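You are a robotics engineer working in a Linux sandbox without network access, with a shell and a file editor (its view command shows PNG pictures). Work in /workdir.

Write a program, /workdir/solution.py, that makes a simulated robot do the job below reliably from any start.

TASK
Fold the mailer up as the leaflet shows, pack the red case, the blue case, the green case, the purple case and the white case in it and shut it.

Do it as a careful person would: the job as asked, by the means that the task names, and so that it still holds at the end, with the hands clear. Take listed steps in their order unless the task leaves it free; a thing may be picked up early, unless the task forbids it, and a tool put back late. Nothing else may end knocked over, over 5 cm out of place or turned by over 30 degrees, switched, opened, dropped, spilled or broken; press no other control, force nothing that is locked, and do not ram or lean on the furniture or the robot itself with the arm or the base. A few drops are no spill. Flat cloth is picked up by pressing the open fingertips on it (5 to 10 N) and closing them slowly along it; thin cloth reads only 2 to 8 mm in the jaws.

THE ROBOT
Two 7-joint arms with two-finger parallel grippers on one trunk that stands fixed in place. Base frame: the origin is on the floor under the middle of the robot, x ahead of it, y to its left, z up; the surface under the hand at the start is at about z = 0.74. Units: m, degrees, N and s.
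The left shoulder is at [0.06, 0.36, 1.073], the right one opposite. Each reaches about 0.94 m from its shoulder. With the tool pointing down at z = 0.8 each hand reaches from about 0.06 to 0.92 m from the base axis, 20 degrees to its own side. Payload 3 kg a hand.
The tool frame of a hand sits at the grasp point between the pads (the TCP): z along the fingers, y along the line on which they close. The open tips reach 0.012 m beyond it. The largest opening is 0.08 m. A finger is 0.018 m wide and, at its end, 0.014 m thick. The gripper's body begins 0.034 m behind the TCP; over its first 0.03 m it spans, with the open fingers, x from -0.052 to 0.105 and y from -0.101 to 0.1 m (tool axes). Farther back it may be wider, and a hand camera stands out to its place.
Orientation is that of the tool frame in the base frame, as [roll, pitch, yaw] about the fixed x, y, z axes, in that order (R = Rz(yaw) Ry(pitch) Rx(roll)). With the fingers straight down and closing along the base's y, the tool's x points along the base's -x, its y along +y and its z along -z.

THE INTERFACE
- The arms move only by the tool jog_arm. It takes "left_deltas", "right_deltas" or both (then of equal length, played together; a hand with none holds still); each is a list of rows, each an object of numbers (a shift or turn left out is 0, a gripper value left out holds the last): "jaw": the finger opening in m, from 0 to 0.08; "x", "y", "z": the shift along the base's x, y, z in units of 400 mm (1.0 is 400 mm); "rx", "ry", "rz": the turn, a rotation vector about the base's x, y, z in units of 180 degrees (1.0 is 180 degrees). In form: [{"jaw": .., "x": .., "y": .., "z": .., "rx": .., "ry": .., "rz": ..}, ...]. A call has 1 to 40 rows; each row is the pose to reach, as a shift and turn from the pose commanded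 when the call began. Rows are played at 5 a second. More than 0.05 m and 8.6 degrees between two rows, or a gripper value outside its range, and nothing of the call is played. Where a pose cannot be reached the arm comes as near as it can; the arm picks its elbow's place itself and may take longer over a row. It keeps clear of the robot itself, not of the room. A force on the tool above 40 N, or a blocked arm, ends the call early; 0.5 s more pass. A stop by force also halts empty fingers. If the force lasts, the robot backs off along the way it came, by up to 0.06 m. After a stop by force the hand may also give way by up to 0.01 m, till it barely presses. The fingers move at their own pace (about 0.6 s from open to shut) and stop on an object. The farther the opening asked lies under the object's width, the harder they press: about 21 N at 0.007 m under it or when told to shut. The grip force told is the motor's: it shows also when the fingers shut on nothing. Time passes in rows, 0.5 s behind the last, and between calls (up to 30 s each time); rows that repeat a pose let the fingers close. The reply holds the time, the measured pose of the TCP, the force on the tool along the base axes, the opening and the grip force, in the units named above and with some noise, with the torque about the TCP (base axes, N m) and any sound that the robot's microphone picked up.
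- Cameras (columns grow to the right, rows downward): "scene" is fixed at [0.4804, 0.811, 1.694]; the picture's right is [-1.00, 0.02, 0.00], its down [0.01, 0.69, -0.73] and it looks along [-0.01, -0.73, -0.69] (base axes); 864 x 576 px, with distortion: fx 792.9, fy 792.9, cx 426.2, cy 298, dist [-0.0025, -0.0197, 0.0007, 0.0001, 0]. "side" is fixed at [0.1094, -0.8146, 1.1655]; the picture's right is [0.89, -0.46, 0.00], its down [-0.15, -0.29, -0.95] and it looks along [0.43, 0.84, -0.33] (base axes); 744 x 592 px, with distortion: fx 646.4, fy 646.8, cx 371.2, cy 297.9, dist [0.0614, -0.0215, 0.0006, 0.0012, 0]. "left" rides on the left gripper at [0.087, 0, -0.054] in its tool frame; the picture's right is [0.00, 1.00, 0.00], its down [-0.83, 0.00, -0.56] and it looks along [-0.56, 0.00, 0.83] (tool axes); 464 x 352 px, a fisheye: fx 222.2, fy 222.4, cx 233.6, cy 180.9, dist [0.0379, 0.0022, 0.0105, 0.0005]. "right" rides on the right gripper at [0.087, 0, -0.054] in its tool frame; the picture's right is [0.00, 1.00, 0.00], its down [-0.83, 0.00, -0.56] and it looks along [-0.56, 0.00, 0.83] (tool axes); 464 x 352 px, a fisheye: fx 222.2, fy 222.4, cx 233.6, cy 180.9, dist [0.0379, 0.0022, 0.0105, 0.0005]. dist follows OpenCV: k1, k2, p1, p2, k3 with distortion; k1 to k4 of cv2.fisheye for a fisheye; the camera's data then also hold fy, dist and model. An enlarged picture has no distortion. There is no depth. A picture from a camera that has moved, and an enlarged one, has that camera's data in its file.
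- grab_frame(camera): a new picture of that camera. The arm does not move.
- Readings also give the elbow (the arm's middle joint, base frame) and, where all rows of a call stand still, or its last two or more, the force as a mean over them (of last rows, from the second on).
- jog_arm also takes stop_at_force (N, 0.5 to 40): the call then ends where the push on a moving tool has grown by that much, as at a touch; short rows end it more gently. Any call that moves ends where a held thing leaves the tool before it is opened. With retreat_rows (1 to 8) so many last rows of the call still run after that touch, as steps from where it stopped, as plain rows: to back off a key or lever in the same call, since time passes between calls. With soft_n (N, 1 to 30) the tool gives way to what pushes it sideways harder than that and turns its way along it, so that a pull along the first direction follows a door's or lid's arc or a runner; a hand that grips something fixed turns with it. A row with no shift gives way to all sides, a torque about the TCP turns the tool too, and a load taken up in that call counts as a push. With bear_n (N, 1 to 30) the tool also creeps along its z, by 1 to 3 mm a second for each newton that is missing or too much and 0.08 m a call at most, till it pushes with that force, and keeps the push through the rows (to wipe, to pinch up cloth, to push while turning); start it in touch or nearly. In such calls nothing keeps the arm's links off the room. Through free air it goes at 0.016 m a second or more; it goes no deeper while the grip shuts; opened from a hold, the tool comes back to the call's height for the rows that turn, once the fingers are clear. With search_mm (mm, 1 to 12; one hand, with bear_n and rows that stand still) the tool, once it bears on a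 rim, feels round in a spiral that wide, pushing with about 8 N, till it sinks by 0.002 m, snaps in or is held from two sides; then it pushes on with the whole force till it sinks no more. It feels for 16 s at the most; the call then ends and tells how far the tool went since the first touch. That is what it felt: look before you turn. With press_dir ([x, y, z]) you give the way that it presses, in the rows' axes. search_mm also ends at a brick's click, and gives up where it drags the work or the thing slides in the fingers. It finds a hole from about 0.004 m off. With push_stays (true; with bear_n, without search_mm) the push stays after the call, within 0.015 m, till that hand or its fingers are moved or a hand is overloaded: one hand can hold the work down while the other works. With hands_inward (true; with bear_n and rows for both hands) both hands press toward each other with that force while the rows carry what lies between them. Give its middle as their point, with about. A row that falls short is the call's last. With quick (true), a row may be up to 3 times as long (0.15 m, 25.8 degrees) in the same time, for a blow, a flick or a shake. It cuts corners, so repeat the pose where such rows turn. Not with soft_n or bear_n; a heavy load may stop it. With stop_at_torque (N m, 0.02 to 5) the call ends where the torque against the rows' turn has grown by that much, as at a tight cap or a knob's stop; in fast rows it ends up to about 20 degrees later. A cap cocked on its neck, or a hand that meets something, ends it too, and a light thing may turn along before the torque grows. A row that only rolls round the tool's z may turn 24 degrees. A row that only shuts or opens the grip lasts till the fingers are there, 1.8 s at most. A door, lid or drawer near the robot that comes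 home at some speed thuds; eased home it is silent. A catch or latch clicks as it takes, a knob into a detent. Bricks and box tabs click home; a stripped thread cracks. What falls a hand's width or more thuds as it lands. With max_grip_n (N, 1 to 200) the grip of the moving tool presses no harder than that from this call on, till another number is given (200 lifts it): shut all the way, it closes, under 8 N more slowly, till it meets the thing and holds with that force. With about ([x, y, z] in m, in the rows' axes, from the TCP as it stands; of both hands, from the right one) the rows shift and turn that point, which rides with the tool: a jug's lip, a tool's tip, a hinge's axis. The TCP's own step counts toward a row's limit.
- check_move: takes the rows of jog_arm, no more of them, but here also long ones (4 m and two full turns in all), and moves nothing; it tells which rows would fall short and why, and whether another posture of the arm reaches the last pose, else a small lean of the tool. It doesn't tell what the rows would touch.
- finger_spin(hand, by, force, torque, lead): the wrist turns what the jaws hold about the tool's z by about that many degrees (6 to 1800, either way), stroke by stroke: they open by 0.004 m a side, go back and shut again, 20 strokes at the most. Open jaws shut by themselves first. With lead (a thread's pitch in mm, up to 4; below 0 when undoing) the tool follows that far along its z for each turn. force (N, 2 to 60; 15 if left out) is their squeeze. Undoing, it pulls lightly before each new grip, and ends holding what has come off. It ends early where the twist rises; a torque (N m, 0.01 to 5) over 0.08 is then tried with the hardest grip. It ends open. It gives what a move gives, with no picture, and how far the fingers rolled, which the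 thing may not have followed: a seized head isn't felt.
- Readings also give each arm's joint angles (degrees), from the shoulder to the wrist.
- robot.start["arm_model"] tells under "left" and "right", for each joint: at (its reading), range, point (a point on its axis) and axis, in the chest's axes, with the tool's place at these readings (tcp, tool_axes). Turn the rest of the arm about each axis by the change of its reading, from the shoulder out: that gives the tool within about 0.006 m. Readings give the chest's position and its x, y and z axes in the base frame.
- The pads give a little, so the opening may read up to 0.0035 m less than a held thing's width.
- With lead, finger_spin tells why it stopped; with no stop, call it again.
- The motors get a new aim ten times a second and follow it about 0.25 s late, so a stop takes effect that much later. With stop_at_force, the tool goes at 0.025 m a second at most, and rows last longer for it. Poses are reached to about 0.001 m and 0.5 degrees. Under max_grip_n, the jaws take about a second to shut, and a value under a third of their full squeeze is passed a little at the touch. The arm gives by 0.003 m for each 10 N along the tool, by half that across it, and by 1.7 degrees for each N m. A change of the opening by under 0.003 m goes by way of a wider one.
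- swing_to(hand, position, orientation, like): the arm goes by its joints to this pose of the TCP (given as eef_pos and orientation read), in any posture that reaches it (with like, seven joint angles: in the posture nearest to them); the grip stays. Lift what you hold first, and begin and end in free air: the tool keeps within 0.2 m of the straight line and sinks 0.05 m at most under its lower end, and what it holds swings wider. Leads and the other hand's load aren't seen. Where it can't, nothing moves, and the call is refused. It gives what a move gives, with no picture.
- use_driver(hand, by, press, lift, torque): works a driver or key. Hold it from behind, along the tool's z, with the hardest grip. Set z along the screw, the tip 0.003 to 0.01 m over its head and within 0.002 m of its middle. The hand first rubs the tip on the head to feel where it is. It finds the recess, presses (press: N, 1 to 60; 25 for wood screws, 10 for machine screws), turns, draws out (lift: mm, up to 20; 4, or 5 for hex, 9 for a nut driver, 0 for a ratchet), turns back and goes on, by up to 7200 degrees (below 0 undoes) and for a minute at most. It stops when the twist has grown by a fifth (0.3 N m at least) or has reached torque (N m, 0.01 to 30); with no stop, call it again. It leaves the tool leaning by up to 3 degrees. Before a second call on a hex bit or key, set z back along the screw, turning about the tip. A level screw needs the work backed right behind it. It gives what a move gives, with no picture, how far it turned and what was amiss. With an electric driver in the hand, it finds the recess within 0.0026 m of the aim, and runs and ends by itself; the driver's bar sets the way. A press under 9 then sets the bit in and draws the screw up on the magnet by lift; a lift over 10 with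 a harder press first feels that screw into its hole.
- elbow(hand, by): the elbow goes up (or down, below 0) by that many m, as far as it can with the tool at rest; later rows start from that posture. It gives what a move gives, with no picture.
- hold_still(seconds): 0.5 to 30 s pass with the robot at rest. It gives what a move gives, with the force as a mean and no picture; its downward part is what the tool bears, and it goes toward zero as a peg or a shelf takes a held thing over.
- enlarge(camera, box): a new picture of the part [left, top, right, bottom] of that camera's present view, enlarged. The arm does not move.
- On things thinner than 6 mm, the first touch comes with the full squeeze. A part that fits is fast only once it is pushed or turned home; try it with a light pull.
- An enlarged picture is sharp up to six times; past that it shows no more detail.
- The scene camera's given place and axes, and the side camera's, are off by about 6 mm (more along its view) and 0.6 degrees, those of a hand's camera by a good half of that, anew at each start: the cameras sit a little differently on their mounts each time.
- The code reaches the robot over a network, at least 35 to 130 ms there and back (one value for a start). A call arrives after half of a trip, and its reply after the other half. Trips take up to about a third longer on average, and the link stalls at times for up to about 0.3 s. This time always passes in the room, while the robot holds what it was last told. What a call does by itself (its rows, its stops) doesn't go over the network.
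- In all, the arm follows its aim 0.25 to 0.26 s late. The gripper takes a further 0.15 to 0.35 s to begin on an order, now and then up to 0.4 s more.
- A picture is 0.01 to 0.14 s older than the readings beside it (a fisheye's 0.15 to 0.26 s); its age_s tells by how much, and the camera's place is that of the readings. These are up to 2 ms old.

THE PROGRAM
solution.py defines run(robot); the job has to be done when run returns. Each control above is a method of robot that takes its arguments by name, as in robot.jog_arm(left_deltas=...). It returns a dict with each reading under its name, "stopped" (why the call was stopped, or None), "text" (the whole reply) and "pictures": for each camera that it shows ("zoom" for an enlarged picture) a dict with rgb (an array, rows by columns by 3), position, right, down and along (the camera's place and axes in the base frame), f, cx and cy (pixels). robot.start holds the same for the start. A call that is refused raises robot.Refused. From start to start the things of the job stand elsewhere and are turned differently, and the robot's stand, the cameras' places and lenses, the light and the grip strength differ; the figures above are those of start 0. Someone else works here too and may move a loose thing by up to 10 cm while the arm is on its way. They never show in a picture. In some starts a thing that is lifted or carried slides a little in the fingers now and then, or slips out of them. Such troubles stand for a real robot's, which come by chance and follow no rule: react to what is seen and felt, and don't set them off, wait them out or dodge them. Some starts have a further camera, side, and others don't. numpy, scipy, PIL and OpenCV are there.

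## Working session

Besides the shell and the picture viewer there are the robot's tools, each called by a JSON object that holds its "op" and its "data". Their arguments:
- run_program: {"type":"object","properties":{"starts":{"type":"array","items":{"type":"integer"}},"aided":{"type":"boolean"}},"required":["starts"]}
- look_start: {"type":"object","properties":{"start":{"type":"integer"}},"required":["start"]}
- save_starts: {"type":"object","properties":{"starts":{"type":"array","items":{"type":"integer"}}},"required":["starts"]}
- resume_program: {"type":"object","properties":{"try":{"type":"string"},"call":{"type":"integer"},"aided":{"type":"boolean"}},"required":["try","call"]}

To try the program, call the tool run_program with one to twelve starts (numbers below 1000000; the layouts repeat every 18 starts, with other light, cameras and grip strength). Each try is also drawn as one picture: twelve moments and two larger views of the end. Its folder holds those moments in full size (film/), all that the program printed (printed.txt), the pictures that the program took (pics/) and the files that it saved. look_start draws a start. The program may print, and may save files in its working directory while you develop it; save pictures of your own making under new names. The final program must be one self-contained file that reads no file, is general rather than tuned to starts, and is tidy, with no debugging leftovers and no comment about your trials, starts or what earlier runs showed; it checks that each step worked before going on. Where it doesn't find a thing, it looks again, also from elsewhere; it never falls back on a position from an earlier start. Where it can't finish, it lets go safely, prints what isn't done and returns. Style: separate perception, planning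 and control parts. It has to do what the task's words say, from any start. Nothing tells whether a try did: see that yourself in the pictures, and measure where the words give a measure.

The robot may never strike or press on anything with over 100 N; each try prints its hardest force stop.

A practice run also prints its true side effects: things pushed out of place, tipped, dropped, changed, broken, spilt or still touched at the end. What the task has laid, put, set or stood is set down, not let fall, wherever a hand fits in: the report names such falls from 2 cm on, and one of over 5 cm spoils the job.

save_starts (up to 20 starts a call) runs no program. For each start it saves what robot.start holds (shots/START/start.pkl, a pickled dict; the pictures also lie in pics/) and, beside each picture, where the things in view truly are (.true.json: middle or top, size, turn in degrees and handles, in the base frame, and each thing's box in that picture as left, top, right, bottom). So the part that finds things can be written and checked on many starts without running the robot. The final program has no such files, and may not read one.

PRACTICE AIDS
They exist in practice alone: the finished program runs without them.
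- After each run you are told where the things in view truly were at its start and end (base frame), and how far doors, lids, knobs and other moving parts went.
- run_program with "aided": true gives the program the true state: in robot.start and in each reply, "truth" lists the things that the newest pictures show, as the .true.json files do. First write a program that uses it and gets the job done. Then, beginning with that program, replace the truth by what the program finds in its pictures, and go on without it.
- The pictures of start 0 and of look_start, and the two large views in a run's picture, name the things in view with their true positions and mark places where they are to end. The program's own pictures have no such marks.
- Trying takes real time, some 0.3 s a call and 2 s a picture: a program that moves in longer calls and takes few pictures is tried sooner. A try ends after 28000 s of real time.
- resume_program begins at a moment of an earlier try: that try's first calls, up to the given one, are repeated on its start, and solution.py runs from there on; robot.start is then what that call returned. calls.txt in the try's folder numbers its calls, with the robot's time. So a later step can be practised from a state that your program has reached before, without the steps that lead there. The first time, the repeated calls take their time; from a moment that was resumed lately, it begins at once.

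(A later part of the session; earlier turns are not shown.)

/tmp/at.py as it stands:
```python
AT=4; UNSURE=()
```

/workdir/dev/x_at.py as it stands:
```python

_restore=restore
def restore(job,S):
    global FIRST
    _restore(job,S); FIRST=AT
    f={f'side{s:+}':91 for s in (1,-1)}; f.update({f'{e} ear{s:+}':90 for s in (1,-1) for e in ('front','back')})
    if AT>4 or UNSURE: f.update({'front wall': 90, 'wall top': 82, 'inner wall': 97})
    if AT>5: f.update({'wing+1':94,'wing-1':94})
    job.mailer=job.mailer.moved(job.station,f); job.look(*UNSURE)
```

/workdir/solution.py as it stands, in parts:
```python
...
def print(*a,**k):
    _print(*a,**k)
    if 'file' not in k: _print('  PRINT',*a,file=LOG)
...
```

```bash
cd /workdir; echo "AT=4; UNSURE=FRONT" > /tmp/at.py; ./mk dev 4 114_start110 5 /tmp/at.py dev/x_at.py
```

```text
resume /workdir/runs/114_start110 call 207
```

{"op": "resume_program", "data": {"try": "114_start110", "call": 207, "aided": true}}

```text
start 110: the program ran to its end; ended at 558 s after 47 calls; force stops 0; side effects: none; picture: runs/116_start110/film.png
truly, at the start (base frame, m): mailer middle [0.475, 0.051, 0.741], turned -59.0 degrees; red case middle [0.431, 0.257, 0.753], turned 66.0 degrees; mailer inside top [0.477, 0.052, 0.743], turned -59.0 degrees; blue case middle [0.532, 0.301, 0.753], turned 43.0 degrees; green case middle [0.66, 0.266, 0.753], turned 142.0 degrees; purple case middle [0.492, -0.165, 0.753], turned 76.0 degrees; white case middle [0.705, -0.128, 0.753], turned -162.0 degrees; mailer right side middle [0.535, -0.048, 0.741], turned to 0.0 degrees (shut 90.0, open 0.0); mailer right front ear middle [0.469, -0.087, 0.741], turned to 0.0 degrees (shut 90.0, open 0.0); mailer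 right back ear middle [0.598, -0.009, 0.741], turned to 0.0 degrees (shut 90.0, open 0.0); claw ring pattern middle [0.561, 0.487, 0.766], turned -99.0 degrees; mailer left lid wing middle [0.548, 0.217, 0.741], turned to 0.0 degrees (shut 90.0, open 0.0); wooden cloth tray middle [0.564, -0.32, 0.76], turned -90.0 degrees; mailer right lid wing middle [0.656, 0.036, 0.741], turned to 0.0 degrees (shut 90.0, open 0.0); mailer front wall middle [0.411, 0.012, 0.741], turned to -0.0 degrees (shut 90.0, open 0.0); mailer left back ear middle [0.48, 0.188, 0.741], turned to 0.0 degrees (shut 90.0, open 0.0)
truly, at the end (base frame, m): mailer middle [0.439, 0.048, 0.741], turned -90.0 degrees; red case middle [0.431, 0.257, 0.753], turned 66.0 degrees; mailer inside top [0.441, 0.048, 0.743], turned -90.0 degrees; blue case middle [0.532, 0.301, 0.753], turned 43.0 degrees; green case middle [0.66, 0.266, 0.753], turned 142.0 degrees; purple case middle [0.492, -0.165, 0.753], turned 76.0 degrees; white case middle [0.705, -0.128, 0.753], turned -162.0 degrees; mailer left side middle [0.44, 0.145, 0.76], turned to 90.3 degrees (shut 90.0, open 0.0); mailer left front ear middle [0.386, 0.122, 0.76], turned to 89.5 degrees (shut 90.0, open 0.0); mailer right side middle [0.439, -0.048, 0.76], turned to 90.4 degrees (shut 90.0, open 0.0); mailer right front ear middle [0.386, -0.025, 0.76], turned to 89.5 degrees (shut 90.0, open 0.0); mailer wall top middle [0.386, 0.048, 0.779], turned to 79.8 degrees (shut 90.0, open 0.0); mailer left back ear middle [0.491, 0.123, 0.76], turned to 94.4 degrees (shut 90.0, open 0.0); mailer right back ear middle [0.49, -0.027, 0.76], turned to 96.8 degrees (shut 90.0, open 0.0); mailer inner wall middle [0.39, 0.048, 0.762], turned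 to 98.9 degrees (shut 90.0, open 0.0); mailer front wall middle [0.383, 0.048, 0.76], turned to 89.3 degrees (shut 90.0, open 0.0)
truly, parts that move: mailer right side turns from 90 (shut) to 0 (open) degrees: 0 at the start, 0 to 156.5 on the way, 90.4 at the end; mailer right front ear turns from 90 (shut) to 0 (open) degrees: 0 at the start, -66.3 to 142.8 on the way, 89.5 at the end; mailer right back ear turns from 90 (shut) to 0 (open) degrees: 0 at the start, -66.3 to 167.9 on the way, 96.8 at the end; mailer left lid wing turns from 90 (shut) to 0 (open) degrees: 0 at the start, 0 to 0.2 on the way, 0.2 at the end; mailer right lid wing turns from 90 (shut) to 0 (open) degrees: 0 at the start, 0 to 0 on the way, -0 at the end; mailer front wall turns from 90 (shut) to 0 (open) degrees: -0 at the start, -0 to 91.6 on the way, 89.3 at the end; mailer left back ear turns from 90 (shut) to 0 (open) degrees: 0 at the start, -68.9 to 163.4 on the way, 94.4 at the end; mailer lid turns from 90 (shut) to 0 (open) degrees: -0 at the start, -0.1 to -0 on the way, -0 at the end
```

```bash
cd /workdir; grep -v "_cross\|view<" runs/116_start110/log.txt | cut -c1-170
```

```text
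  FIT 2v matched 0.98 cpu 0.9 err [ 0.9 -0.3 -0.3] be+=90/97 fw=88/89 wt=79/71 iw=97/106
#### 4 folding and latching the front wall (call 210, 476 s)
212 481s descend<lower |r 53,-52.4,58.5 F-1,0,-1 j0.0/22 | 
213 484s press_tabs<fold_front |r 53,-52.1,54.4 F1,-0,1 j0.0/22 |  touch
214 485s press_tabs<fold_front |r 54,-52.8,70.9 F-0,1,-0 j0.0/22 | 
216 490s descend<lower |r -53,-52.5,57.8 F1,1,-0 j0.0/22 | 
217 493s press_tabs<fold_front |r -54,-51.9,54.3 F0,0,1 j0.0/22 |  touch
218 494s press_tabs<fold_front |r -53,-52.6,71.2 F-0,0,-0 j0.0/21 | 
  FIT 2v matched 0.97 cpu 0.9 err [ 1.3 -0.  -0.2] be+=90/97 fw=88/89 wt=79/71 iw=97/105
223 503s swing_elbow<pin J[[-46, 28, 71, 133, -32, 38, -42], [34, -10, 1, 152, 0, 38, -55]] | 
225 507s descend<lower |l -64,85.0,20.1 F0,0,0 j79.9/0 | 
226 509s feel_for<touch |l -65,83.9,16.5 F-0,1,1 j79.8/0 |  touch
227 511s hold_down<hold_down |l -65,84.2,16.1 F-3,-5,21 j79.9/0 | 
229 516s descend<lower |l y84.0 F25 |r 62,-46.2,65.5 F-0,1,-1 j79.9/0 | 
230 516s raise_creased_front<fold_and_squeeze |l y84.0 F24 |r 62,-36.4,66.5 F-0,-3,0 j79.9/0 | 
231 519s raise_creased_front<fold_and_squeeze |l y85.9 F22 |r 63,-58.9,48.4 F1,-2,1 j19.7/1 | fw=82 wt=57 iw=62 M1.8,2.2,-89 t0
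232 521s raise_creased_front<fold_and_squeeze |l y83.9 F23 |r 62,-52.8,48.7 F0,-2,1 j19.8/1 | fw=85
233 523s hold_down<hold_down |l -65,83.9,16.1 F-1,3,13 j79.8/0 | 
234 524s press_inner_wall<fold_and_squeeze |l y83.8 F14 |r 62,-50.8,45.5 F-0,-2,2 j19.9/1 | wt=66 iw=65
235 526s press_inner_wall<fold_and_squeeze |l y83.9 F14 |r 62,-47.7,41.8 F-0,-1,3 j20.2/2 | fw=88 wt=69 iw=71
236 528s press_inner_wall<fold_and_squeeze |l y83.9 F14 |r 62,-47.4,37.2 F0,-1,4 j19.8/2 | wt=74 iw=74
237 529s press_inner_wall<fold_and_squeeze |l y83.9 F14 |r 61,-46.5,33.4 F-0,-2,4 j20.1/2 | fw=90 wt=76
238 531s press_inner_wall<fold_and_squeeze |l y83.8 F14 |r 62,-46.7,27.7 F-0,-1,3 j20.1/2 | wt=79 iw=79
239 533s press_inner_wall<fold_and_squeeze |l y83.9 F14 |r 61,-46.5,21.1 F0,-2,4 j20.2/2 | iw=82
240 534s press_inner_wall<fold_and_squeeze |l y83.9 F14 |r 62,-46.8,18.1 F0,-2,5 j20.4/2 | 
241 536s squeeze_front<fold_and_squeeze |l y83.7 F14 |r 62,-49.7,17.9 F0,-1,3 j15.2/6 | wt=73 iw=98
242 538s squeeze_front<fold_and_squeeze |l y83.9 F13 |r 61,-52.4,17.7 F-1,-2,3 j8.7/28 | wt=70 iw=110
243 540s fold_and_squeeze<fold_front |l -170,59.4,170.1 F1,0,-1 j80.3/0 | 
244 541s latch_front<fold_and_squeeze |r 62,-51.8,17.4 F1,-1,9 j8.8/15 | 
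245 543s latch_front<fold_and_squeeze |r 62,-51.8,17.2 F2,-2,12 j9.4/15 | wt=73 iw=107
246 544s latch_front<fold_and_squeeze |r 62,-51.5,16.4 F2,-2,12 j9.5/11 | wt=80 iw=100 heard: click, click
247 545s latch_front<fold_and_squeeze |r 62,-51.6,17.5 F0,1,-1 j9.5/12 | 
248 546s grip<latch_front |r 62,-51.9,17.4 F-0,0,0 j24.4/0 | 
249 548s latch_front<fold_and_squeeze |r 62,-27.6,22.3 F0,0,-0 j79.7/0 | 
253 555s swing_elbow<raise_elbows J[[28, -11, 0, 159, 0, 32, -62], [-24, -5, 65, 148, 9, 34, -57]] | 
254 558s swing_elbow<raise_elbows J[[28, -11, 0, 159, 0, 32, -62], [28, -2, 12, 149, 1, 34, -51]] | 
  FIT 2v matched 0.98 cpu 1.0 err [2.5 0.3 0.1] be+=90/97 fw=87/89 wt=79/80 iw=97/99
#### END 254 558 s
  TRUE clicks 2 fw=89 wt=80 iw=99 bw=0 l=-0 f=0 s+=90 fe+=90 be+=97 s-=90 fe-=90 be-=94 w-=0 | r[-209.   -8.   13.]t0 b[-253.   93.   13.]t0 g[-218.  221.   13.]t0 p[213.
```

```bash
cd /workdir; ./mk final; cp solution.py dev/final_v4.py; rm -rf dev/src_v4; cp -r src dev/src_v4; awk 'length>140{print FILENAME":"FNR}' solution.py; grep -n "truth\|open(\|pickle\|start [0-9]\|trial" solution.py; python3 - <<'E'
import ast,re
s=open('solution.py').read(); t=ast.parse(s)
names=[n.name for n in ast.walk(t) if isinstance(n,(ast.FunctionDef,ast.ClassDef))]+[x.id for n in t.body if isinstance(n,ast.Assign) for tg in n.targets for x in ast.walk(tg) if isinstance(x,ast.Name)]
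print([n for n in set(names) if len(re.findall(r'\b'+n+r'\b',s))<2])
E
python3 -m pyflakes solution.py 2>&1 | head
```

```text
['run']
python3.13: No module named pyflakes
```

{"op": "run_program", "data": {"starts": [136,137,138,139,140,141,142,143,144,145,146,151]}}

```text
start 136: the program ran to its end; ended at 873 s after 398 calls; force stops 0; side effects: none; picture: runs/117_start136/film.png
truly, at the start (base frame, m): mailer middle [0.6, -0.054, 0.741], turned -79.0 degrees; red case middle [0.487, 0.157, 0.753], turned 23.0 degrees; mailer inside top [0.601, -0.053, 0.743], turned -79.0 degrees; blue case middle [0.717, 0.18, 0.753], turned 103.0 degrees; green case middle [0.788, 0.208, 0.753], turned -72.0 degrees; purple case middle [0.496, -0.229, 0.753], turned -119.0 degrees; white case middle [0.822, -0.175, 0.753], turned -138.0 degrees; mailer right front ear middle [0.548, -0.181, 0.741], turned to 0.0 degrees (shut 90.0, open 0.0); mailer right side middle [0.622, -0.167, 0.741], turned to 0.0 degrees (shut 90.0, open 0.0); mailer right back ear middle [0.695, -0.152, 0.741], turned to 0.0 degrees (shut 90.0, open 0.0); mailer front wall middle [0.526, -0.068, 0.741], turned to -0.0 degrees (shut 90.0, open 0.0); mailer wall top middle [0.504, -0.073, 0.741], turned to -0.0 degrees (shut 90.0, open 0.0); wooden cloth tray middle [0.614, -0.37, 0.76], turned -90.0 degrees; mailer inner wall middle [0.483, -0.077, 0.741], turned to -0.0 degrees (shut 90.0, open 0.0); mailer back wall middle [0.674, -0.039, 0.741], turned to -0.0 degrees (shut 90.0, open 0.0); mailer right lid wing middle [0.765, -0.128, 0.741], turned to 0.0 degrees (shut 90.0, open 0.0)
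truly, at the end (base frame, m): mailer middle [0.509, -0.019, 0.741], turned -96.0 degrees; red case middle [0.496, 0.029, 0.756], turned 84.0 degrees; mailer inside top [0.511, -0.019, 0.743], turned -96.0 degrees; blue case middle [0.54, 0.024, 0.756], turned 84.0 degrees; green case middle [0.531, -0.068, 0.756], turned -96.0 degrees; purple case middle [0.486, -0.063, 0.756], turned 174.0 degrees; white case middle [0.514, -0.018, 0.756], turned -95.0 degrees; wooden cloth tray middle [0.614, -0.37, 0.76], turned -90.0 degrees; claw ring pattern middle [0.611, 0.437, 0.766], turned -99.0 degrees; mailer right lid wing middle [0.506, -0.11, 0.764], turned to 93.8 degrees (shut 90.0, open 0.0); mailer right side middle [0.5, -0.115, 0.76], turned to 90.5 degrees (shut 90.0, open 0.0); claw ring pattern middle [0.611, 0.479, 0.766], turned -87.0 degrees; mailer right back ear middle [0.555, -0.099, 0.76], turned to 89.2 degrees (shut 90.0, open 0.0); mailer right front ear middle [0.449, -0.087, 0.76], turned to 89.5 degrees (shut 90.0, open 0.0); mailer left side middle [0.519, 0.077, 0.76], turned to 91.9 degrees (shut 90.0, open 0.0); mailer left lid wing middle [0.523, 0.071, 0.764], turned to 93.1 degrees (shut 90.0, open 0.0)
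truly, parts that move: mailer right front ear turns from 90 (shut) to 0 (open) degrees: 0 at the start, -61.9 to 144.8 on the way, 89.5 at the end; mailer right side turns from 90 (shut) to 0 (open) degrees: 0 at the start, 0 to 155.1 on the way, 90.5 at the end; mailer right back ear turns from 90 (shut) to 0 (open) degrees: 0 at the start, -61.9 to 162.6 on the way, 89.2 at the end; mailer front wall turns from 90 (shut) to 0 (open) degrees: -0 at the start, -0 to 91.6 on the way, 89.2 at the end; mailer wall top turns from 90 (shut) to 0 (open) degrees: -0 at the start, -0 to 99.1 on the way, 81 at the end; mailer inner wall turns from 90 (shut) to 0 (open) degrees: -0 at the start, -0 to 108.3 on the way, 97.7 at the end; mailer back wall turns from 90 (shut) to 0 (open) degrees: -0 at the start, -0.1 to 91 on the way, 86 at the end; mailer right lid wing turns from 90 (shut) to 0 (open) degrees: 0 at the start, 0 to 159.8 on the way, 93.8 at the end
Looking again: stopped in row 3 (left hand): the held thing left the tool; the commanded pose is now the measured one
The mailer is folded, packed and shut.

start 137: the program ran to its end; ended at 921 s after 407 calls; force stops 0; side effects: none; picture: runs/117_start137/film.png
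truly, at the start (base frame, m): mailer middle [0.522, 0.076, 0.741], turned -81.0 degrees; red case middle [0.466, 0.261, 0.753], turned 110.0 degrees; mailer inside top [0.524, 0.076, 0.743], turned -81.0 degrees; blue case middle [0.571, 0.262, 0.753], turned -72.0 degrees; green case middle [0.798, 0.266, 0.753], turned 68.0 degrees; purple case middle [0.413, -0.193, 0.753], turned -111.0 degrees; white case middle [0.66, -0.173, 0.753], turned 122.0 degrees; claw ring pattern middle [0.561, 0.487, 0.766], turned -99.0 degrees; claw ring pattern middle [0.561, 0.529, 0.766], turned -87.0 degrees; casting flask middle [0.734, 0.48, 0.816], turned 90.0 degrees; claw ring pattern middle [0.561, 0.571, 0.766], turned -95.0 degrees; drilled block middle [0.584, 0.55, 0.747], turned -90.0 degrees; mailer right side middle [0.541, -0.038, 0.741], turned to 0.0 degrees (shut 90.0, open 0.0); mailer right front ear middle [0.466, -0.05, 0.741], turned to 0.0 degrees (shut 90.0, open 0.0); crest ring pattern middle [0.607, 0.613, 0.766], turned -83.0 degrees; claw ring pattern middle [0.561, 0.613, 0.766], turned -83.0 degrees
truly, at the end (base frame, m): mailer middle [0.45, 0.05, 0.741], turned -86.0 degrees; red case middle [0.474, 0.098, 0.756], turned -175.0 degrees; mailer inside top [0.452, 0.05, 0.743], turned -86.0 degrees; blue case middle [0.429, 0.094, 0.756], turned 4.0 degrees; green case middle [0.482, 0.005, 0.756], turned -176.0 degrees; purple case middle [0.437, 0.002, 0.756], turned -176.0 degrees; white case middle [0.455, 0.049, 0.756], turned -86.0 degrees; wooden cloth tray middle [0.564, -0.32, 0.76], turned -90.0 degrees; mailer left lid wing middle [0.449, 0.141, 0.763], turned to 94.2 degrees (shut 90.0, open 0.0); mailer left side middle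 [0.443, 0.146, 0.76], turned to 90.0 degrees (shut 90.0, open 0.0); mailer left back ear middle [0.498, 0.129, 0.76], turned to 89.2 degrees (shut 90.0, open 0.0); claw ring pattern middle [0.561, 0.487, 0.766], turned -99.0 degrees; mailer left front ear middle [0.391, 0.119, 0.76], turned to 89.5 degrees (shut 90.0, open 0.0); claw ring pattern middle [0.561, 0.529, 0.766], turned -87.0 degrees; mailer lid middle [0.458, 0.05, 0.777], turned to 95.8 degrees (shut 90.0, open 0.0); casting flask middle [0.734, 0.48, 0.816], turned 90.0 degrees
truly, parts that move: mailer right side turns from 90 (shut) to 0 (open) degrees: 0 at the start, 0 to 156.8 on the way, 89.9 at the end; mailer right front ear turns from 90 (shut) to 0 (open) degrees: 0 at the start, -67.3 to 143.6 on the way, 89.5 at the end; mailer left back ear turns from 90 (shut) to 0 (open) degrees: 0 at the start, -69.5 to 154.5 on the way, 89.2 at the end; mailer back wall turns from 90 (shut) to 0 (open) degrees: -0 at the start, -0.2 to 91 on the way, 86.2 at the end; mailer left side turns from 90 (shut) to 0 (open) degrees: 0 at the start, 0 to 157.5 on the way, 90 at the end; mailer left lid wing turns from 90 (shut) to 0 (open) degrees: 0 at the start, 0 to 160.4 on the way, 94.2 at the end; mailer lid turns from 90 (shut) to 0 (open) degrees: -0 at the start, -0.8 to 95.9 on the way, 95.8 at the end; mailer right back ear turns from 90 (shut) to 0 (open) degrees: 0 at the start, -67.3 to 164.7 on the way, 89.2 at the end
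Looking again: the inner wall did not come up against the front wall
Looking again: the inner wall did not come up against the front wall
The mailer is folded, packed and shut.

start 138: the program ran to its end; ended at 759 s after 336 calls; force stops 0; side effects: none; picture: runs/117_start138/film.png
truly, at the start (base frame, m): mailer middle [0.58, 0.129, 0.741], turned -82.0 degrees; red case middle [0.713, 0.365, 0.753], turned -81.0 degrees; mailer inside top [0.582, 0.129, 0.743], turned -82.0 degrees; blue case middle [0.8, 0.303, 0.753], turned 93.0 degrees; green case middle [0.502, 0.311, 0.753], turned -180.0 degrees; purple case middle [0.652, -0.108, 0.753], turned -115.0 degrees; white case middle [0.755, -0.066, 0.753], turned 52.0 degrees; wooden cloth tray middle [0.614, -0.27, 0.76], turned -90.0 degrees; mailer left front ear middle [0.489, 0.232, 0.741], turned to 0.0 degrees (shut 90.0, open 0.0); mailer right front ear middle [0.521, 0.004, 0.741], turned to 0.0 degrees (shut 90.0, open 0.0); mailer right side middle [0.597, 0.015, 0.741], turned to 0.0 degrees (shut 90.0, open 0.0); mailer left side middle [0.564, 0.243, 0.741], turned to 0.0 degrees (shut 90.0, open 0.0); mailer right back ear middle [0.67, 0.026, 0.741], turned to 0.0 degrees (shut 90.0, open 0.0); mailer inner wall middle [0.463, 0.112, 0.741], turned to 0.0 degrees (shut 90.0, open 0.0); mailer wall top middle [0.484, 0.115, 0.741], turned to -0.0 degrees (shut 90.0, open 0.0); mailer front wall middle [0.506, 0.118, 0.741], turned to -0.0 degrees (shut 90.0, open 0.0)
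truly, at the end (base frame, m): mailer middle [0.499, 0.107, 0.741], turned -90.0 degrees; red case middle [0.525, 0.153, 0.756], turned -90.0 degrees; mailer inside top [0.5, 0.107, 0.743], turned -90.0 degrees; blue case middle [0.478, 0.153, 0.756], turned 90.0 degrees; green case middle [0.48, 0.061, 0.756], turned -91.0 degrees; purple case middle [0.524, 0.06, 0.756], turned -91.0 degrees; white case middle [0.503, 0.106, 0.756], turned 179.0 degrees; mailer left lid wing middle [0.505, 0.197, 0.762], turned to 95.1 degrees (shut 90.0, open 0.0); mailer left side middle [0.499, 0.203, 0.76], turned to 90.5 degrees (shut 90.0, open 0.0); mailer left back ear middle [0.553, 0.181, 0.76], turned to 89.2 degrees (shut 90.0, open 0.0); mailer left front ear middle [0.446, 0.181, 0.76], turned to 89.5 degrees (shut 90.0, open 0.0); wooden cloth tray middle [0.614, -0.27, 0.76], turned -90.0 degrees; mailer lid middle [0.506, 0.107, 0.776], turned to 96.6 degrees (shut 90.0, open 0.0); mailer wall top middle [0.445, 0.107, 0.779], turned to 79.8 degrees (shut 90.0, open 0.0); mailer inner wall middle [0.449, 0.107, 0.762], turned to 98.9 degrees (shut 90.0, open 0.0); mailer lid flap middle [0.454, 0.107, 0.759], turned to 82.5 degrees (shut 90.0, open 0.0)
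truly, parts that move: mailer left front ear turns from 90 (shut) to 0 (open) degrees: 0 at the start, -66.7 to 144.3 on the way, 89.5 at the end; mailer right front ear turns from 90 (shut) to 0 (open) degrees: 0 at the start, -64.2 to 149.8 on the way, 89.5 at the end; mailer right side turns from 90 (shut) to 0 (open) degrees: 0 at the start, 0 to 155.8 on the way, 90.5 at the end; mailer left side turns from 90 (shut) to 0 (open) degrees: 0 at the start, 0 to 156.6 on the way, 90.5 at the end; mailer right back ear turns from 90 (shut) to 0 (open) degrees: 0 at the start, -64.1 to 154.7 on the way, 89.2 at the end; mailer inner wall turns from 90 (shut) to 0 (open) degrees: 0 at the start, 0 to 109.2 on the way, 98.9 at the end; mailer wall top turns from 90 (shut) to 0 (open) degrees: -0 at the start, -0.4 to 98.8 on the way, 79.8 at the end; mailer front wall turns from 90 (shut) to 0 (open) degrees: -0 at the start, -0 to 91.5 on the way, 89.3 at the end
The mailer is folded, packed and shut.

start 139: the program ran to its end; ended at 784 s after 355 calls; force stops 0; side effects: none; picture: runs/117_start139/film.png
truly, at the start (base frame, m): mailer middle [0.659, -0.095, 0.741], turned -107.0 degrees; red case middle [0.594, 0.107, 0.753], turned -44.0 degrees; mailer inside top [0.661, -0.096, 0.743], turned -107.0 degrees; blue case middle [0.77, 0.106, 0.753], turned -120.0 degrees; green case middle [0.7, 0.117, 0.753], turned -161.0 degrees; purple case middle [0.859, -0.291, 0.753], turned -78.0 degrees; white case middle [0.731, -0.323, 0.753], turned -137.0 degrees; claw ring pattern middle [0.711, 0.337, 0.766], turned -99.0 degrees; mailer right side middle [0.625, -0.205, 0.741], turned to 0.0 degrees (shut 90.0, open 0.0);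 claw ring pattern middle [0.711, 0.379, 0.766], turned -87.0 degrees; mailer right front ear middle [0.552, -0.182, 0.741], turned to 0.0 degrees (shut 90.0, open 0.0); mailer right back ear middle [0.696, -0.227, 0.741], turned to 0.0 degrees (shut 90.0, open 0.0); claw ring pattern middle [0.711, 0.421, 0.766], turned -95.0 degrees; mailer left front ear middle [0.62, 0.037, 0.741], turned to 0.0 degrees (shut 90.0, open 0.0); drilled block middle [0.734, 0.4, 0.747], turned -90.0 degrees; claw ring pattern middle [0.711, 0.463, 0.766], turned -83.0 degrees
truly, at the end (base frame, m): mailer middle [0.592, -0.102, 0.741], turned -87.0 degrees; red case middle [0.619, -0.053, 0.756], turned -87.0 degrees; mailer inside top [0.593, -0.101, 0.743], turned -87.0 degrees; blue case middle [0.573, -0.057, 0.756], turned 4.0 degrees; green case middle [0.622, -0.146, 0.756], turned -87.0 degrees; purple case middle [0.578, -0.149, 0.756], turned -177.0 degrees; white case middle [0.598, -0.101, 0.756], turned 3.0 degrees; mailer right front ear middle [0.543, -0.178, 0.76], turned to 89.5 degrees (shut 90.0, open 0.0); mailer right side middle [0.597, -0.198, 0.76], turned to 90.3 degrees (shut 90.0, open 0.0); mailer right lid wing middle [0.602, -0.192, 0.764], turned to 94.0 degrees (shut 90.0, open 0.0); mailer wall top middle [0.538, -0.105, 0.779], turned to 80.4 degrees (shut 90.0, open 0.0); mailer right back ear middle [0.649, -0.174, 0.76], turned to 89.2 degrees (shut 90.0, open 0.0); mailer inner wall middle [0.542, -0.104, 0.762], turned to 98.3 degrees (shut 90.0, open 0.0); mailer front wall middle [0.535, -0.105, 0.76], turned to 89.2 degrees (shut 90.0, open 0.0); claw ring pattern middle [0.711, 0.337, 0.766], turned -99.0 degrees; mailer lid flap middle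 [0.547, -0.104, 0.762], turned to 83.8 degrees (shut 90.0, open 0.0)
truly, parts that move: mailer right side turns from 90 (shut) to 0 (open) degrees: 0 at the start, 0 to 157 on the way, 90.3 at the end; mailer right front ear turns from 90 (shut) to 0 (open) degrees: 0 at the start, -68 to 140.9 on the way, 89.5 at the end; mailer right back ear turns from 90 (shut) to 0 (open) degrees: 0 at the start, -67.9 to 163.6 on the way, 89.2 at the end; mailer left front ear turns from 90 (shut) to 0 (open) degrees: 0 at the start, -57.6 to 149.2 on the way, 89.5 at the end; mailer front wall turns from 90 (shut) to 0 (open) degrees: -0 at the start, -0 to 91.1 on the way, 89.2 at the end; mailer wall top turns from 90 (shut) to 0 (open) degrees: -0 at the start, -0.4 to 98.7 on the way, 80.4 at the end; mailer inner wall turns from 90 (shut) to 0 (open) degrees: -0 at the start, -0.5 to 109.1 on the way, 98.3 at the end; mailer back wall turns from 90 (shut) to 0 (open) degrees: -0 at the start, -4.5 to 90.9 on the way, 86.1 at the end
The mailer is folded, packed and shut.

start 140: the program ran to its end; ended at 783 s after 348 calls; force stops 0; side effects: none; picture: runs/117_start140/film.png
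truly, at the start (base frame, m): mailer middle [0.522, -0.089, 0.741], turned -92.0 degrees; red case middle [0.618, 0.11, 0.753], turned -34.0 degrees; mailer inside top [0.523, -0.089, 0.743], turned -92.0 degrees; blue case middle [0.728, 0.083, 0.753], turned -55.0 degrees; green case middle [0.456, 0.107, 0.753], turned -135.0 degrees; purple case middle [0.665, -0.279, 0.753], turned 9.0 degrees; white case middle [0.505, -0.34, 0.753], turned 123.0 degrees; casting flask middle [0.734, 0.33, 0.816], turned 90.0 degrees; mailer right front ear middle [0.442, -0.201, 0.741], turned to 0.0 degrees (shut 90.0, open 0.0); mailer right side middle [0.518, -0.204, 0.741], turned to 0.0 degrees (shut 90.0, open 0.0); mailer left back ear middle [0.6, 0.023, 0.741], turned to 0.0 degrees (shut 90.0, open 0.0); mailer left lid wing middle [0.673, 0.011, 0.741], turned to 0.0 degrees (shut 90.0, open 0.0); claw ring pattern middle [0.561, 0.337, 0.766], turned -99.0 degrees; mailer left side middle [0.526, 0.026, 0.741], turned to 0.0 degrees (shut 90.0, open 0.0); mailer right back ear middle [0.592, -0.206, 0.741], turned to 0.0 degrees (shut 90.0, open 0.0); wooden cloth tray middle [0.564, -0.47, 0.76], turned -90.0 degrees
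truly, at the end (base frame, m): mailer middle [0.444, -0.101, 0.741], turned -91.0 degrees; red case middle [0.472, -0.055, 0.756], turned -1.0 degrees; mailer inside top [0.445, -0.101, 0.743], turned -91.0 degrees; blue case middle [0.427, -0.053, 0.756], turned -92.0 degrees; green case middle [0.469, -0.147, 0.756], turned 178.0 degrees; purple case middle [0.422, -0.145, 0.756], turned -92.0 degrees; white case middle [0.447, -0.097, 0.756], turned -92.0 degrees; claw ring pattern middle [0.561, 0.337, 0.766], turned -99.0 degrees; claw ring pattern middle [0.561, 0.379, 0.766], turned -87.0 degrees; mailer right lid wing middle [0.447, -0.192, 0.763], turned to 93.6 degrees (shut 90.0, open 0.0); claw ring pattern middle [0.561, 0.421, 0.766], turned -95.0 degrees; mailer right side middle [0.441, -0.196, 0.76], turned to 91.7 degrees (shut 90.0, open 0.0); mailer right back ear middle [0.495, -0.177, 0.759], turned to 89.3 degrees (shut 90.0, open 0.0); drilled block middle [0.584, 0.4, 0.747], turned -90.0 degrees; claw ring pattern middle [0.561, 0.463, 0.766], turned -83.0 degrees; casting flask middle [0.734, 0.33, 0.816], turned 90.0 degrees
truly, parts that move: mailer right front ear turns from 90 (shut) to 0 (open) degrees: 0 at the start, -69.2 to 150.9 on the way, 89.5 at the end; mailer right side turns from 90 (shut) to 0 (open) degrees: 0 at the start, 0 to 157.4 on the way, 91.7 at the end; mailer left back ear turns from 90 (shut) to 0 (open) degrees: 0 at the start, -68.4 to 153.7 on the way, 89.3 at the end; mailer left lid wing turns from 90 (shut) to 0 (open) degrees: 0 at the start, 0 to 158.5 on the way, 93.4 at the end; mailer left side turns from 90 (shut) to 0 (open) degrees: 0 at the start, -0.1 to 157.2 on the way, 91.9 at the end; mailer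 right back ear turns from 90 (shut) to 0 (open) degrees: 0 at the start, -69.1 to 155.1 on the way, 89.3 at the end; mailer back wall turns from 90 (shut) to 0 (open) degrees: -0 at the start, -5.1 to 90.8 on the way, 86.2 at the end; mailer right lid wing turns from 90 (shut) to 0 (open) degrees: 0 at the start, 0 to 159 on the way, 93.6 at the end
The mailer is folded, packed and shut.

start 141: the program ran to its end; ended at 892 s after 397 calls; force stops 0; side effects: none; picture: runs/117_start141/film.png
truly, at the start (base frame, m): mailer middle [0.48, 0.108, 0.741], turned -108.0 degrees; red case middle [0.689, 0.217, 0.753], turned -117.0 degrees; mailer inside top [0.481, 0.108, 0.743], turned -108.0 degrees; blue case middle [0.541, 0.282, 0.753], turned -23.0 degrees; green case middle [0.722, 0.283, 0.753], turned 107.0 degrees; purple case middle [0.738, -0.173, 0.753], turned -35.0 degrees; white case middle [0.658, -0.157, 0.753], turned 106.0 degrees; claw ring pattern middle [0.561, 0.487, 0.766], turned -99.0 degrees; mailer right back ear middle [0.516, -0.024, 0.741], turned to 0.0 degrees (shut 90.0, open 0.0); mailer left front ear middle [0.442, 0.241, 0.741], turned to 0.0 degrees (shut 90.0, open 0.0); mailer left side middle [0.515, 0.218, 0.741], turned to 0.0 degrees (shut 90.0, open 0.0); mailer right lid wing middle [0.589, -0.037, 0.741], turned to 0.0 degrees (shut 90.0, open 0.0); claw ring pattern middle [0.561, 0.529, 0.766], turned -87.0 degrees; mailer right side middle [0.445, -0.002, 0.741], turned to 0.0 degrees (shut 90.0, open 0.0); mailer left back ear middle [0.585, 0.195, 0.741], turned to 0.0 degrees (shut 90.0, open 0.0); casting flask middle [0.734, 0.48, 0.816], turned 90.0 degrees
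truly, at the end (base frame, m): mailer middle [0.433, 0.053, 0.741], turned -94.0 degrees; red case middle [0.462, 0.099, 0.756], turned 177.0 degrees; mailer inside top [0.434, 0.053, 0.743], turned -94.0 degrees; blue case middle [0.417, 0.101, 0.756], turned 87.0 degrees; green case middle [0.456, 0.004, 0.756], turned 176.0 degrees; purple case middle [0.409, 0.011, 0.756], turned -95.0 degrees; white case middle [0.439, 0.055, 0.756], turned 177.0 degrees; wooden cloth tray middle [0.564, -0.32, 0.76], turned -90.0 degrees; mailer left lid wing middle [0.444, 0.144, 0.763], turned to 95.3 degrees (shut 90.0, open 0.0); mailer left side middle [0.439, 0.149, 0.76], turned to 91.9 degrees (shut 90.0, open 0.0); mailer left back ear middle [0.491, 0.124, 0.759], turned to 89.3 degrees (shut 90.0, open 0.0); claw ring pattern middle [0.561, 0.487, 0.766], turned -99.0 degrees; mailer left front ear middle [0.384, 0.13, 0.759], turned to 89.5 degrees (shut 90.0, open 0.0); claw ring pattern middle [0.561, 0.529, 0.766], turned -87.0 degrees; mailer lid middle [0.44, 0.053, 0.776], turned to 95.9 degrees (shut 90.0, open 0.0); casting flask middle [0.734, 0.48, 0.816], turned 90.0 degrees
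truly, parts that move: mailer right back ear turns from 90 (shut) to 0 (open) degrees: 0 at the start, -70.3 to 153.1 on the way, 89.3 at the end; mailer left front ear turns from 90 (shut) to 0 (open) degrees: 0 at the start, -69.9 to 153.9 on the way, 89.5 at the end; mailer left side turns from 90 (shut) to 0 (open) degrees: 0 at the start, 0 to 157.6 on the way, 91.9 at the end; mailer right lid wing turns from 90 (shut) to 0 (open) degrees: 0 at the start, 0 to 160.1 on the way, 93.9 at the end; mailer right side turns from 90 (shut) to 0 (open) degrees: 0 at the start, 0 to 157.8 on the way, 91.1 at the end; mailer left back ear turns from 90 (shut) to 0 (open) degrees: 0 at the start, -69.8 to 165 on the way, 89.3 at the end; mailer back wall turns from 90 (shut) to 0 (open) degrees: -0 at the start, -0.4 to 91 on the way, 86.2 at the end; mailer left lid wing turns from 90 (shut) to 0 (open) degrees: 0 at the start, 0 to 161.8 on the way, 95.3 at the end
Looking again: the finger slipped over the edge of the card
The mailer is folded, packed and shut.

start 142: the program ran to its end; ended at 986 s after 443 calls; force stops 0; side effects: none; picture: runs/117_start142/film.png
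truly, at the start (base frame, m): mailer middle [0.587, 0.114, 0.741], turned -110.0 degrees; red case middle [0.63, 0.307, 0.753], turned -150.0 degrees; mailer inside top [0.588, 0.113, 0.743], turned -110.0 degrees; blue case middle [0.557, 0.306, 0.753], turned -52.0 degrees; green case middle [0.817, 0.286, 0.753], turned -79.0 degrees; purple case middle [0.726, -0.136, 0.753], turned 71.0 degrees; white case middle [0.83, -0.117, 0.753], turned 29.0 degrees; mailer left front ear middle [0.554, 0.247, 0.741], turned to 0.0 degrees (shut 90.0, open 0.0); mailer right front ear middle [0.477, 0.031, 0.741], turned to 0.0 degrees (shut 90.0, open 0.0); mailer right side middle [0.548, 0.005, 0.741], turned to 0.0 degrees (shut 90.0, open 0.0); mailer left side middle [0.625, 0.222, 0.741], turned to 0.0 degrees (shut 90.0, open 0.0); mailer inner wall middle [0.475, 0.153, 0.741], turned to -0.0 degrees (shut 90.0, open 0.0); mailer wall top middle [0.495, 0.146, 0.741], turned to -0.0 degrees (shut 90.0, open 0.0); mailer front wall middle [0.516, 0.139, 0.741], turned to -0.0 degrees (shut 90.0, open 0.0); mailer right back ear middle [0.618, -0.02, 0.741], turned to 0.0 degrees (shut 90.0, open 0.0); mailer left back ear middle [0.695, 0.197, 0.741], turned to 0.0 degrees (shut 90.0, open 0.0)
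truly, at the end (base frame, m): mailer middle [0.557, 0.108, 0.741], turned -89.0 degrees; red case middle [0.582, 0.155, 0.756], turned -88.0 degrees; mailer inside top [0.558, 0.108, 0.743], turned -89.0 degrees; blue case middle [0.539, 0.152, 0.756], turned -88.0 degrees; green case middle [0.586, 0.061, 0.756], turned 1.0 degrees; purple case middle [0.54, 0.061, 0.756], turned 1.0 degrees; white case middle [0.562, 0.107, 0.756], turned -178.0 degrees; mailer left lid wing middle [0.56, 0.199, 0.763], turned to 94.1 degrees (shut 90.0, open 0.0); mailer left side middle [0.554, 0.204, 0.76], turned to 91.6 degrees (shut 90.0, open 0.0); mailer left front ear middle [0.502, 0.18, 0.759], turned to 89.5 degrees (shut 90.0, open 0.0); mailer left back ear middle [0.608, 0.184, 0.759], turned to 89.3 degrees (shut 90.0, open 0.0); mailer wall top middle [0.503, 0.107, 0.779], turned to 79.8 degrees (shut 90.0, open 0.0); mailer lid middle [0.564, 0.108, 0.777], turned to 95.8 degrees (shut 90.0, open 0.0); wooden cloth tray middle [0.664, -0.27, 0.76], turned -90.0 degrees; mailer inner wall middle [0.507, 0.107, 0.762], turned to 98.9 degrees (shut 90.0, open 0.0); mailer lid flap middle [0.512, 0.107, 0.761], turned to 83.3 degrees (shut 90.0, open 0.0)
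truly, parts that move: mailer left front ear turns from 90 (shut) to 0 (open) degrees: 0 at the start, -63.5 to 150.2 on the way, 89.5 at the end; mailer right front ear turns from 90 (shut) to 0 (open) degrees: 0 at the start, -69.3 to 154.4 on the way, 89.5 at the end; mailer right side turns from 90 (shut) to 0 (open) degrees: 0 at the start, 0 to 157.4 on the way, 91.9 at the end; mailer left side turns from 90 (shut) to 0 (open) degrees: 0 at the start, 0 to 155.7 on the way, 91.6 at the end; mailer inner wall turns from 90 (shut) to 0 (open) degrees: -0 at the start, -0.7 to 109.6 on the way, 98.9 at the end; mailer wall top turns from 90 (shut) to 0 (open) degrees: -0 at the start, -0.4 to 99.2 on the way, 79.8 at the end; mailer front wall turns from 90 (shut) to 0 (open) degrees: -0 at the start, -0 to 91.7 on the way, 89.3 at the end; mailer right back ear turns from 90 (shut) to 0 (open) degrees: 0 at the start, -69.3 to 168.9 on the way, 89.3 at the end
Looking again: the fingers did not close on the case alone
The mailer is folded, packed and shut.

start 143: the program ran to its end; ended at 932 s after 416 calls; force stops 0; side effects: none; picture: runs/117_start143/film.png
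truly, at the start (base frame, m): mailer middle [0.554, 0.025, 0.741], turned -105.0 degrees; red case middle [0.465, 0.237, 0.753], turned 150.0 degrees; mailer inside top [0.556, 0.025, 0.743], turned -105.0 degrees; blue case middle [0.662, 0.213, 0.753], turned 30.0 degrees; green case middle [0.826, 0.091, 0.753], turned 2.0 degrees; purple case middle [0.523, -0.152, 0.753], turned -89.0 degrees; white case middle [0.697, -0.232, 0.753], turned -113.0 degrees; claw ring pattern middle [0.611, 0.437, 0.766], turned -99.0 degrees; casting flask middle [0.784, 0.43, 0.816], turned 90.0 degrees; claw ring pattern middle [0.611, 0.479, 0.766], turned -87.0 degrees; mailer right back ear middle [0.597, -0.105, 0.741], turned to 0.0 degrees (shut 90.0, open 0.0); mailer left side middle [0.584, 0.136, 0.741], turned to 0.0 degrees (shut 90.0, open 0.0); mailer right side middle [0.525, -0.086, 0.741], turned to 0.0 degrees (shut 90.0, open 0.0); mailer left front ear middle [0.511, 0.156, 0.741], turned to 0.0 degrees (shut 90.0, open 0.0); mailer left back ear middle [0.656, 0.117, 0.741], turned to 0.0 degrees (shut 90.0, open 0.0); mailer right lid wing middle [0.67, -0.115, 0.741], turned to 0.0 degrees (shut 90.0, open 0.0)
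truly, at the end (base frame, m): mailer middle [0.505, 0.003, 0.741], turned -88.0 degrees; red case middle [0.483, 0.05, 0.756], turned 92.0 degrees; mailer inside top [0.507, 0.003, 0.743], turned -88.0 degrees; blue case middle [0.531, 0.051, 0.756], turned 92.0 degrees; green case middle [0.532, -0.042, 0.756], turned 1.0 degrees; purple case middle [0.487, -0.043, 0.756], turned -88.0 degrees; white case middle [0.51, 0.003, 0.756], turned 1.0 degrees; wooden cloth tray middle [0.614, -0.37, 0.76], turned -90.0 degrees; claw ring pattern middle [0.611, 0.437, 0.766], turned -99.0 degrees; claw ring pattern middle [0.611, 0.479, 0.766], turned -87.0 degrees; mailer left side middle [0.502, 0.099, 0.76], turned to 90.4 degrees (shut 90.0, open 0.0); mailer left lid wing middle [0.508, 0.094, 0.764], turned to 93.7 degrees (shut 90.0, open 0.0); mailer right side middle [0.508, -0.093, 0.76], turned to 91.8 degrees (shut 90.0, open 0.0); mailer right lid wing middle [0.513, -0.088, 0.764], turned to 93.3 degrees (shut 90.0, open 0.0); mailer left back ear middle [0.556, 0.08, 0.76], turned to 89.2 degrees (shut 90.0, open 0.0); mailer left front ear middle [0.45, 0.075, 0.76], turned to 89.5 degrees (shut 90.0, open 0.0)
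truly, parts that move: mailer right back ear turns from 90 (shut) to 0 (open) degrees: 0 at the start, -68.6 to 166.8 on the way, 89.3 at the end; mailer left side turns from 90 (shut) to 0 (open) degrees: 0 at the start, 0 to 156 on the way, 90.4 at the end; mailer right side turns from 90 (shut) to 0 (open) degrees: 0 at the start, 0 to 157.2 on the way, 91.8 at the end; mailer left front ear turns from 90 (shut) to 0 (open) degrees: 0 at the start, -64.6 to 147.7 on the way, 89.5 at the end; mailer left back ear turns from 90 (shut) to 0 (open) degrees: 0 at the start, -64.5 to 156.4 on the way, 89.2 at the end; mailer right lid wing turns from 90 (shut) to 0 (open) degrees: 0 at the start, 0 to 157.4 on the way, 93.3 at the end; mailer front wall turns from 90 (shut) to 0 (open) degrees: -0 at the start, -0 to 91.7 on the way, 89.3 at the end; mailer back wall turns from 90 (shut) to 0 (open) degrees: -0 at the start, -0.3 to 91 on the way, 86.1 at the end
Looking again: stopped in row 7 (left hand): the held thing left the tool; the commanded pose is now the measured one
Looking again: stopped in row 9 (right hand): the held thing left the tool; the commanded pose is now the measured one
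The mailer is folded, packed and shut.

start 144: the program ran to its end; ended at 891 s after 413 calls; force stops 0; side effects: none; picture: runs/117_start144/film.png
truly, at the start (base frame, m): mailer middle [0.489, -0.114, 0.741], turned -69.0 degrees; red case middle [0.492, 0.09, 0.753], turned -16.0 degrees; mailer inside top [0.49, -0.113, 0.743], turned -69.0 degrees; blue case middle [0.728, 0.063, 0.753], turned -87.0 degrees; green case middle [0.41, 0.102, 0.753], turned -126.0 degrees; purple case middle [0.701, -0.251, 0.753], turned 151.0 degrees; white case middle [0.586, -0.29, 0.753], turned -14.0 degrees; wooden cloth tray middle [0.564, -0.42, 0.76], turned -90.0 degrees; mailer right front ear middle [0.459, -0.248, 0.741], turned to 0.0 degrees (shut 90.0, open 0.0); mailer right side middle [0.53, -0.221, 0.741], turned to 0.0 degrees (shut 90.0, open 0.0); mailer right back ear middle [0.599, -0.194, 0.741], turned to 0.0 degrees (shut 90.0, open 0.0); mailer left side middle [0.447, -0.006, 0.741], turned to 0.0 degrees (shut 90.0, open 0.0); mailer left front ear middle [0.377, -0.034, 0.741], turned to 0.0 degrees (shut 90.0, open 0.0); mailer left back ear middle [0.517, 0.02, 0.741], turned to 0.0 degrees (shut 90.0, open 0.0); mailer right lid wing middle [0.664, -0.159, 0.741], turned to 0.0 degrees (shut 90.0, open 0.0); mailer front wall middle [0.418, -0.141, 0.741], turned to -0.0 degrees (shut 90.0, open 0.0)
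truly, at the end (base frame, m): mailer middle [0.445, -0.07, 0.741], turned -90.0 degrees; red case middle [0.471, -0.024, 0.756], turned 0.0 degrees; mailer inside top [0.447, -0.07, 0.743], turned -90.0 degrees; blue case middle [0.425, -0.024, 0.756], turned -90.0 degrees; green case middle [0.427, -0.116, 0.756], turned -90.0 degrees; purple case middle [0.472, -0.118, 0.756], turned 90.0 degrees; white case middle [0.45, -0.068, 0.756], turned 0.0 degrees; claw ring pattern middle [0.561, 0.387, 0.766], turned -99.0 degrees; claw ring pattern middle [0.561, 0.429, 0.766], turned -87.0 degrees; mailer right lid wing middle [0.451, -0.161, 0.763], turned to 93.5 degrees (shut 90.0, open 0.0); mailer right side middle [0.445, -0.166, 0.76], turned to 91.6 degrees (shut 90.0, open 0.0); wooden cloth tray middle [0.564, -0.42, 0.76], turned -90.0 degrees; mailer right back ear middle [0.499, -0.144, 0.759], turned to 89.3 degrees (shut 90.0, open 0.0); claw ring pattern middle [0.561, 0.471, 0.766], turned -95.0 degrees; casting flask middle [0.734, 0.38, 0.816], turned 90.0 degrees; drilled block middle [0.584, 0.45, 0.747], turned -90.0 degrees
truly, parts that move: mailer right front ear turns from 90 (shut) to 0 (open) degrees: 0 at the start, -66.9 to 153.6 on the way, 89.5 at the end; mailer right side turns from 90 (shut) to 0 (open) degrees: 0 at the start, 0 to 156.7 on the way, 91.6 at the end; mailer right back ear turns from 90 (shut) to 0 (open) degrees: 0 at the start, -66.9 to 167.2 on the way, 89.3 at the end; mailer left side turns from 90 (shut) to 0 (open) degrees: 0 at the start, 0 to 158.7 on the way, 91.6 at the end; mailer left front ear turns from 90 (shut) to 0 (open) degrees: 0 at the start, -73.1 to 151.5 on the way, 89.5 at the end; mailer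 left back ear turns from 90 (shut) to 0 (open) degrees: 0 at the start, -73.1 to 153.6 on the way, 89.3 at the end; mailer right lid wing turns from 90 (shut) to 0 (open) degrees: 0 at the start, 0 to 157.4 on the way, 93.5 at the end; mailer front wall turns from 90 (shut) to 0 (open) degrees: -0 at the start, -0 to 91.7 on the way, 89.3 at the end
Looking again: stopped in row 18 (right hand): the held thing left the tool; the commanded pose is now the measured one
The mailer is folded, packed and shut.

start 145: the program ran to its end; ended at 780 s after 351 calls; force stops 0; side effects: none; picture: runs/117_start145/film.png
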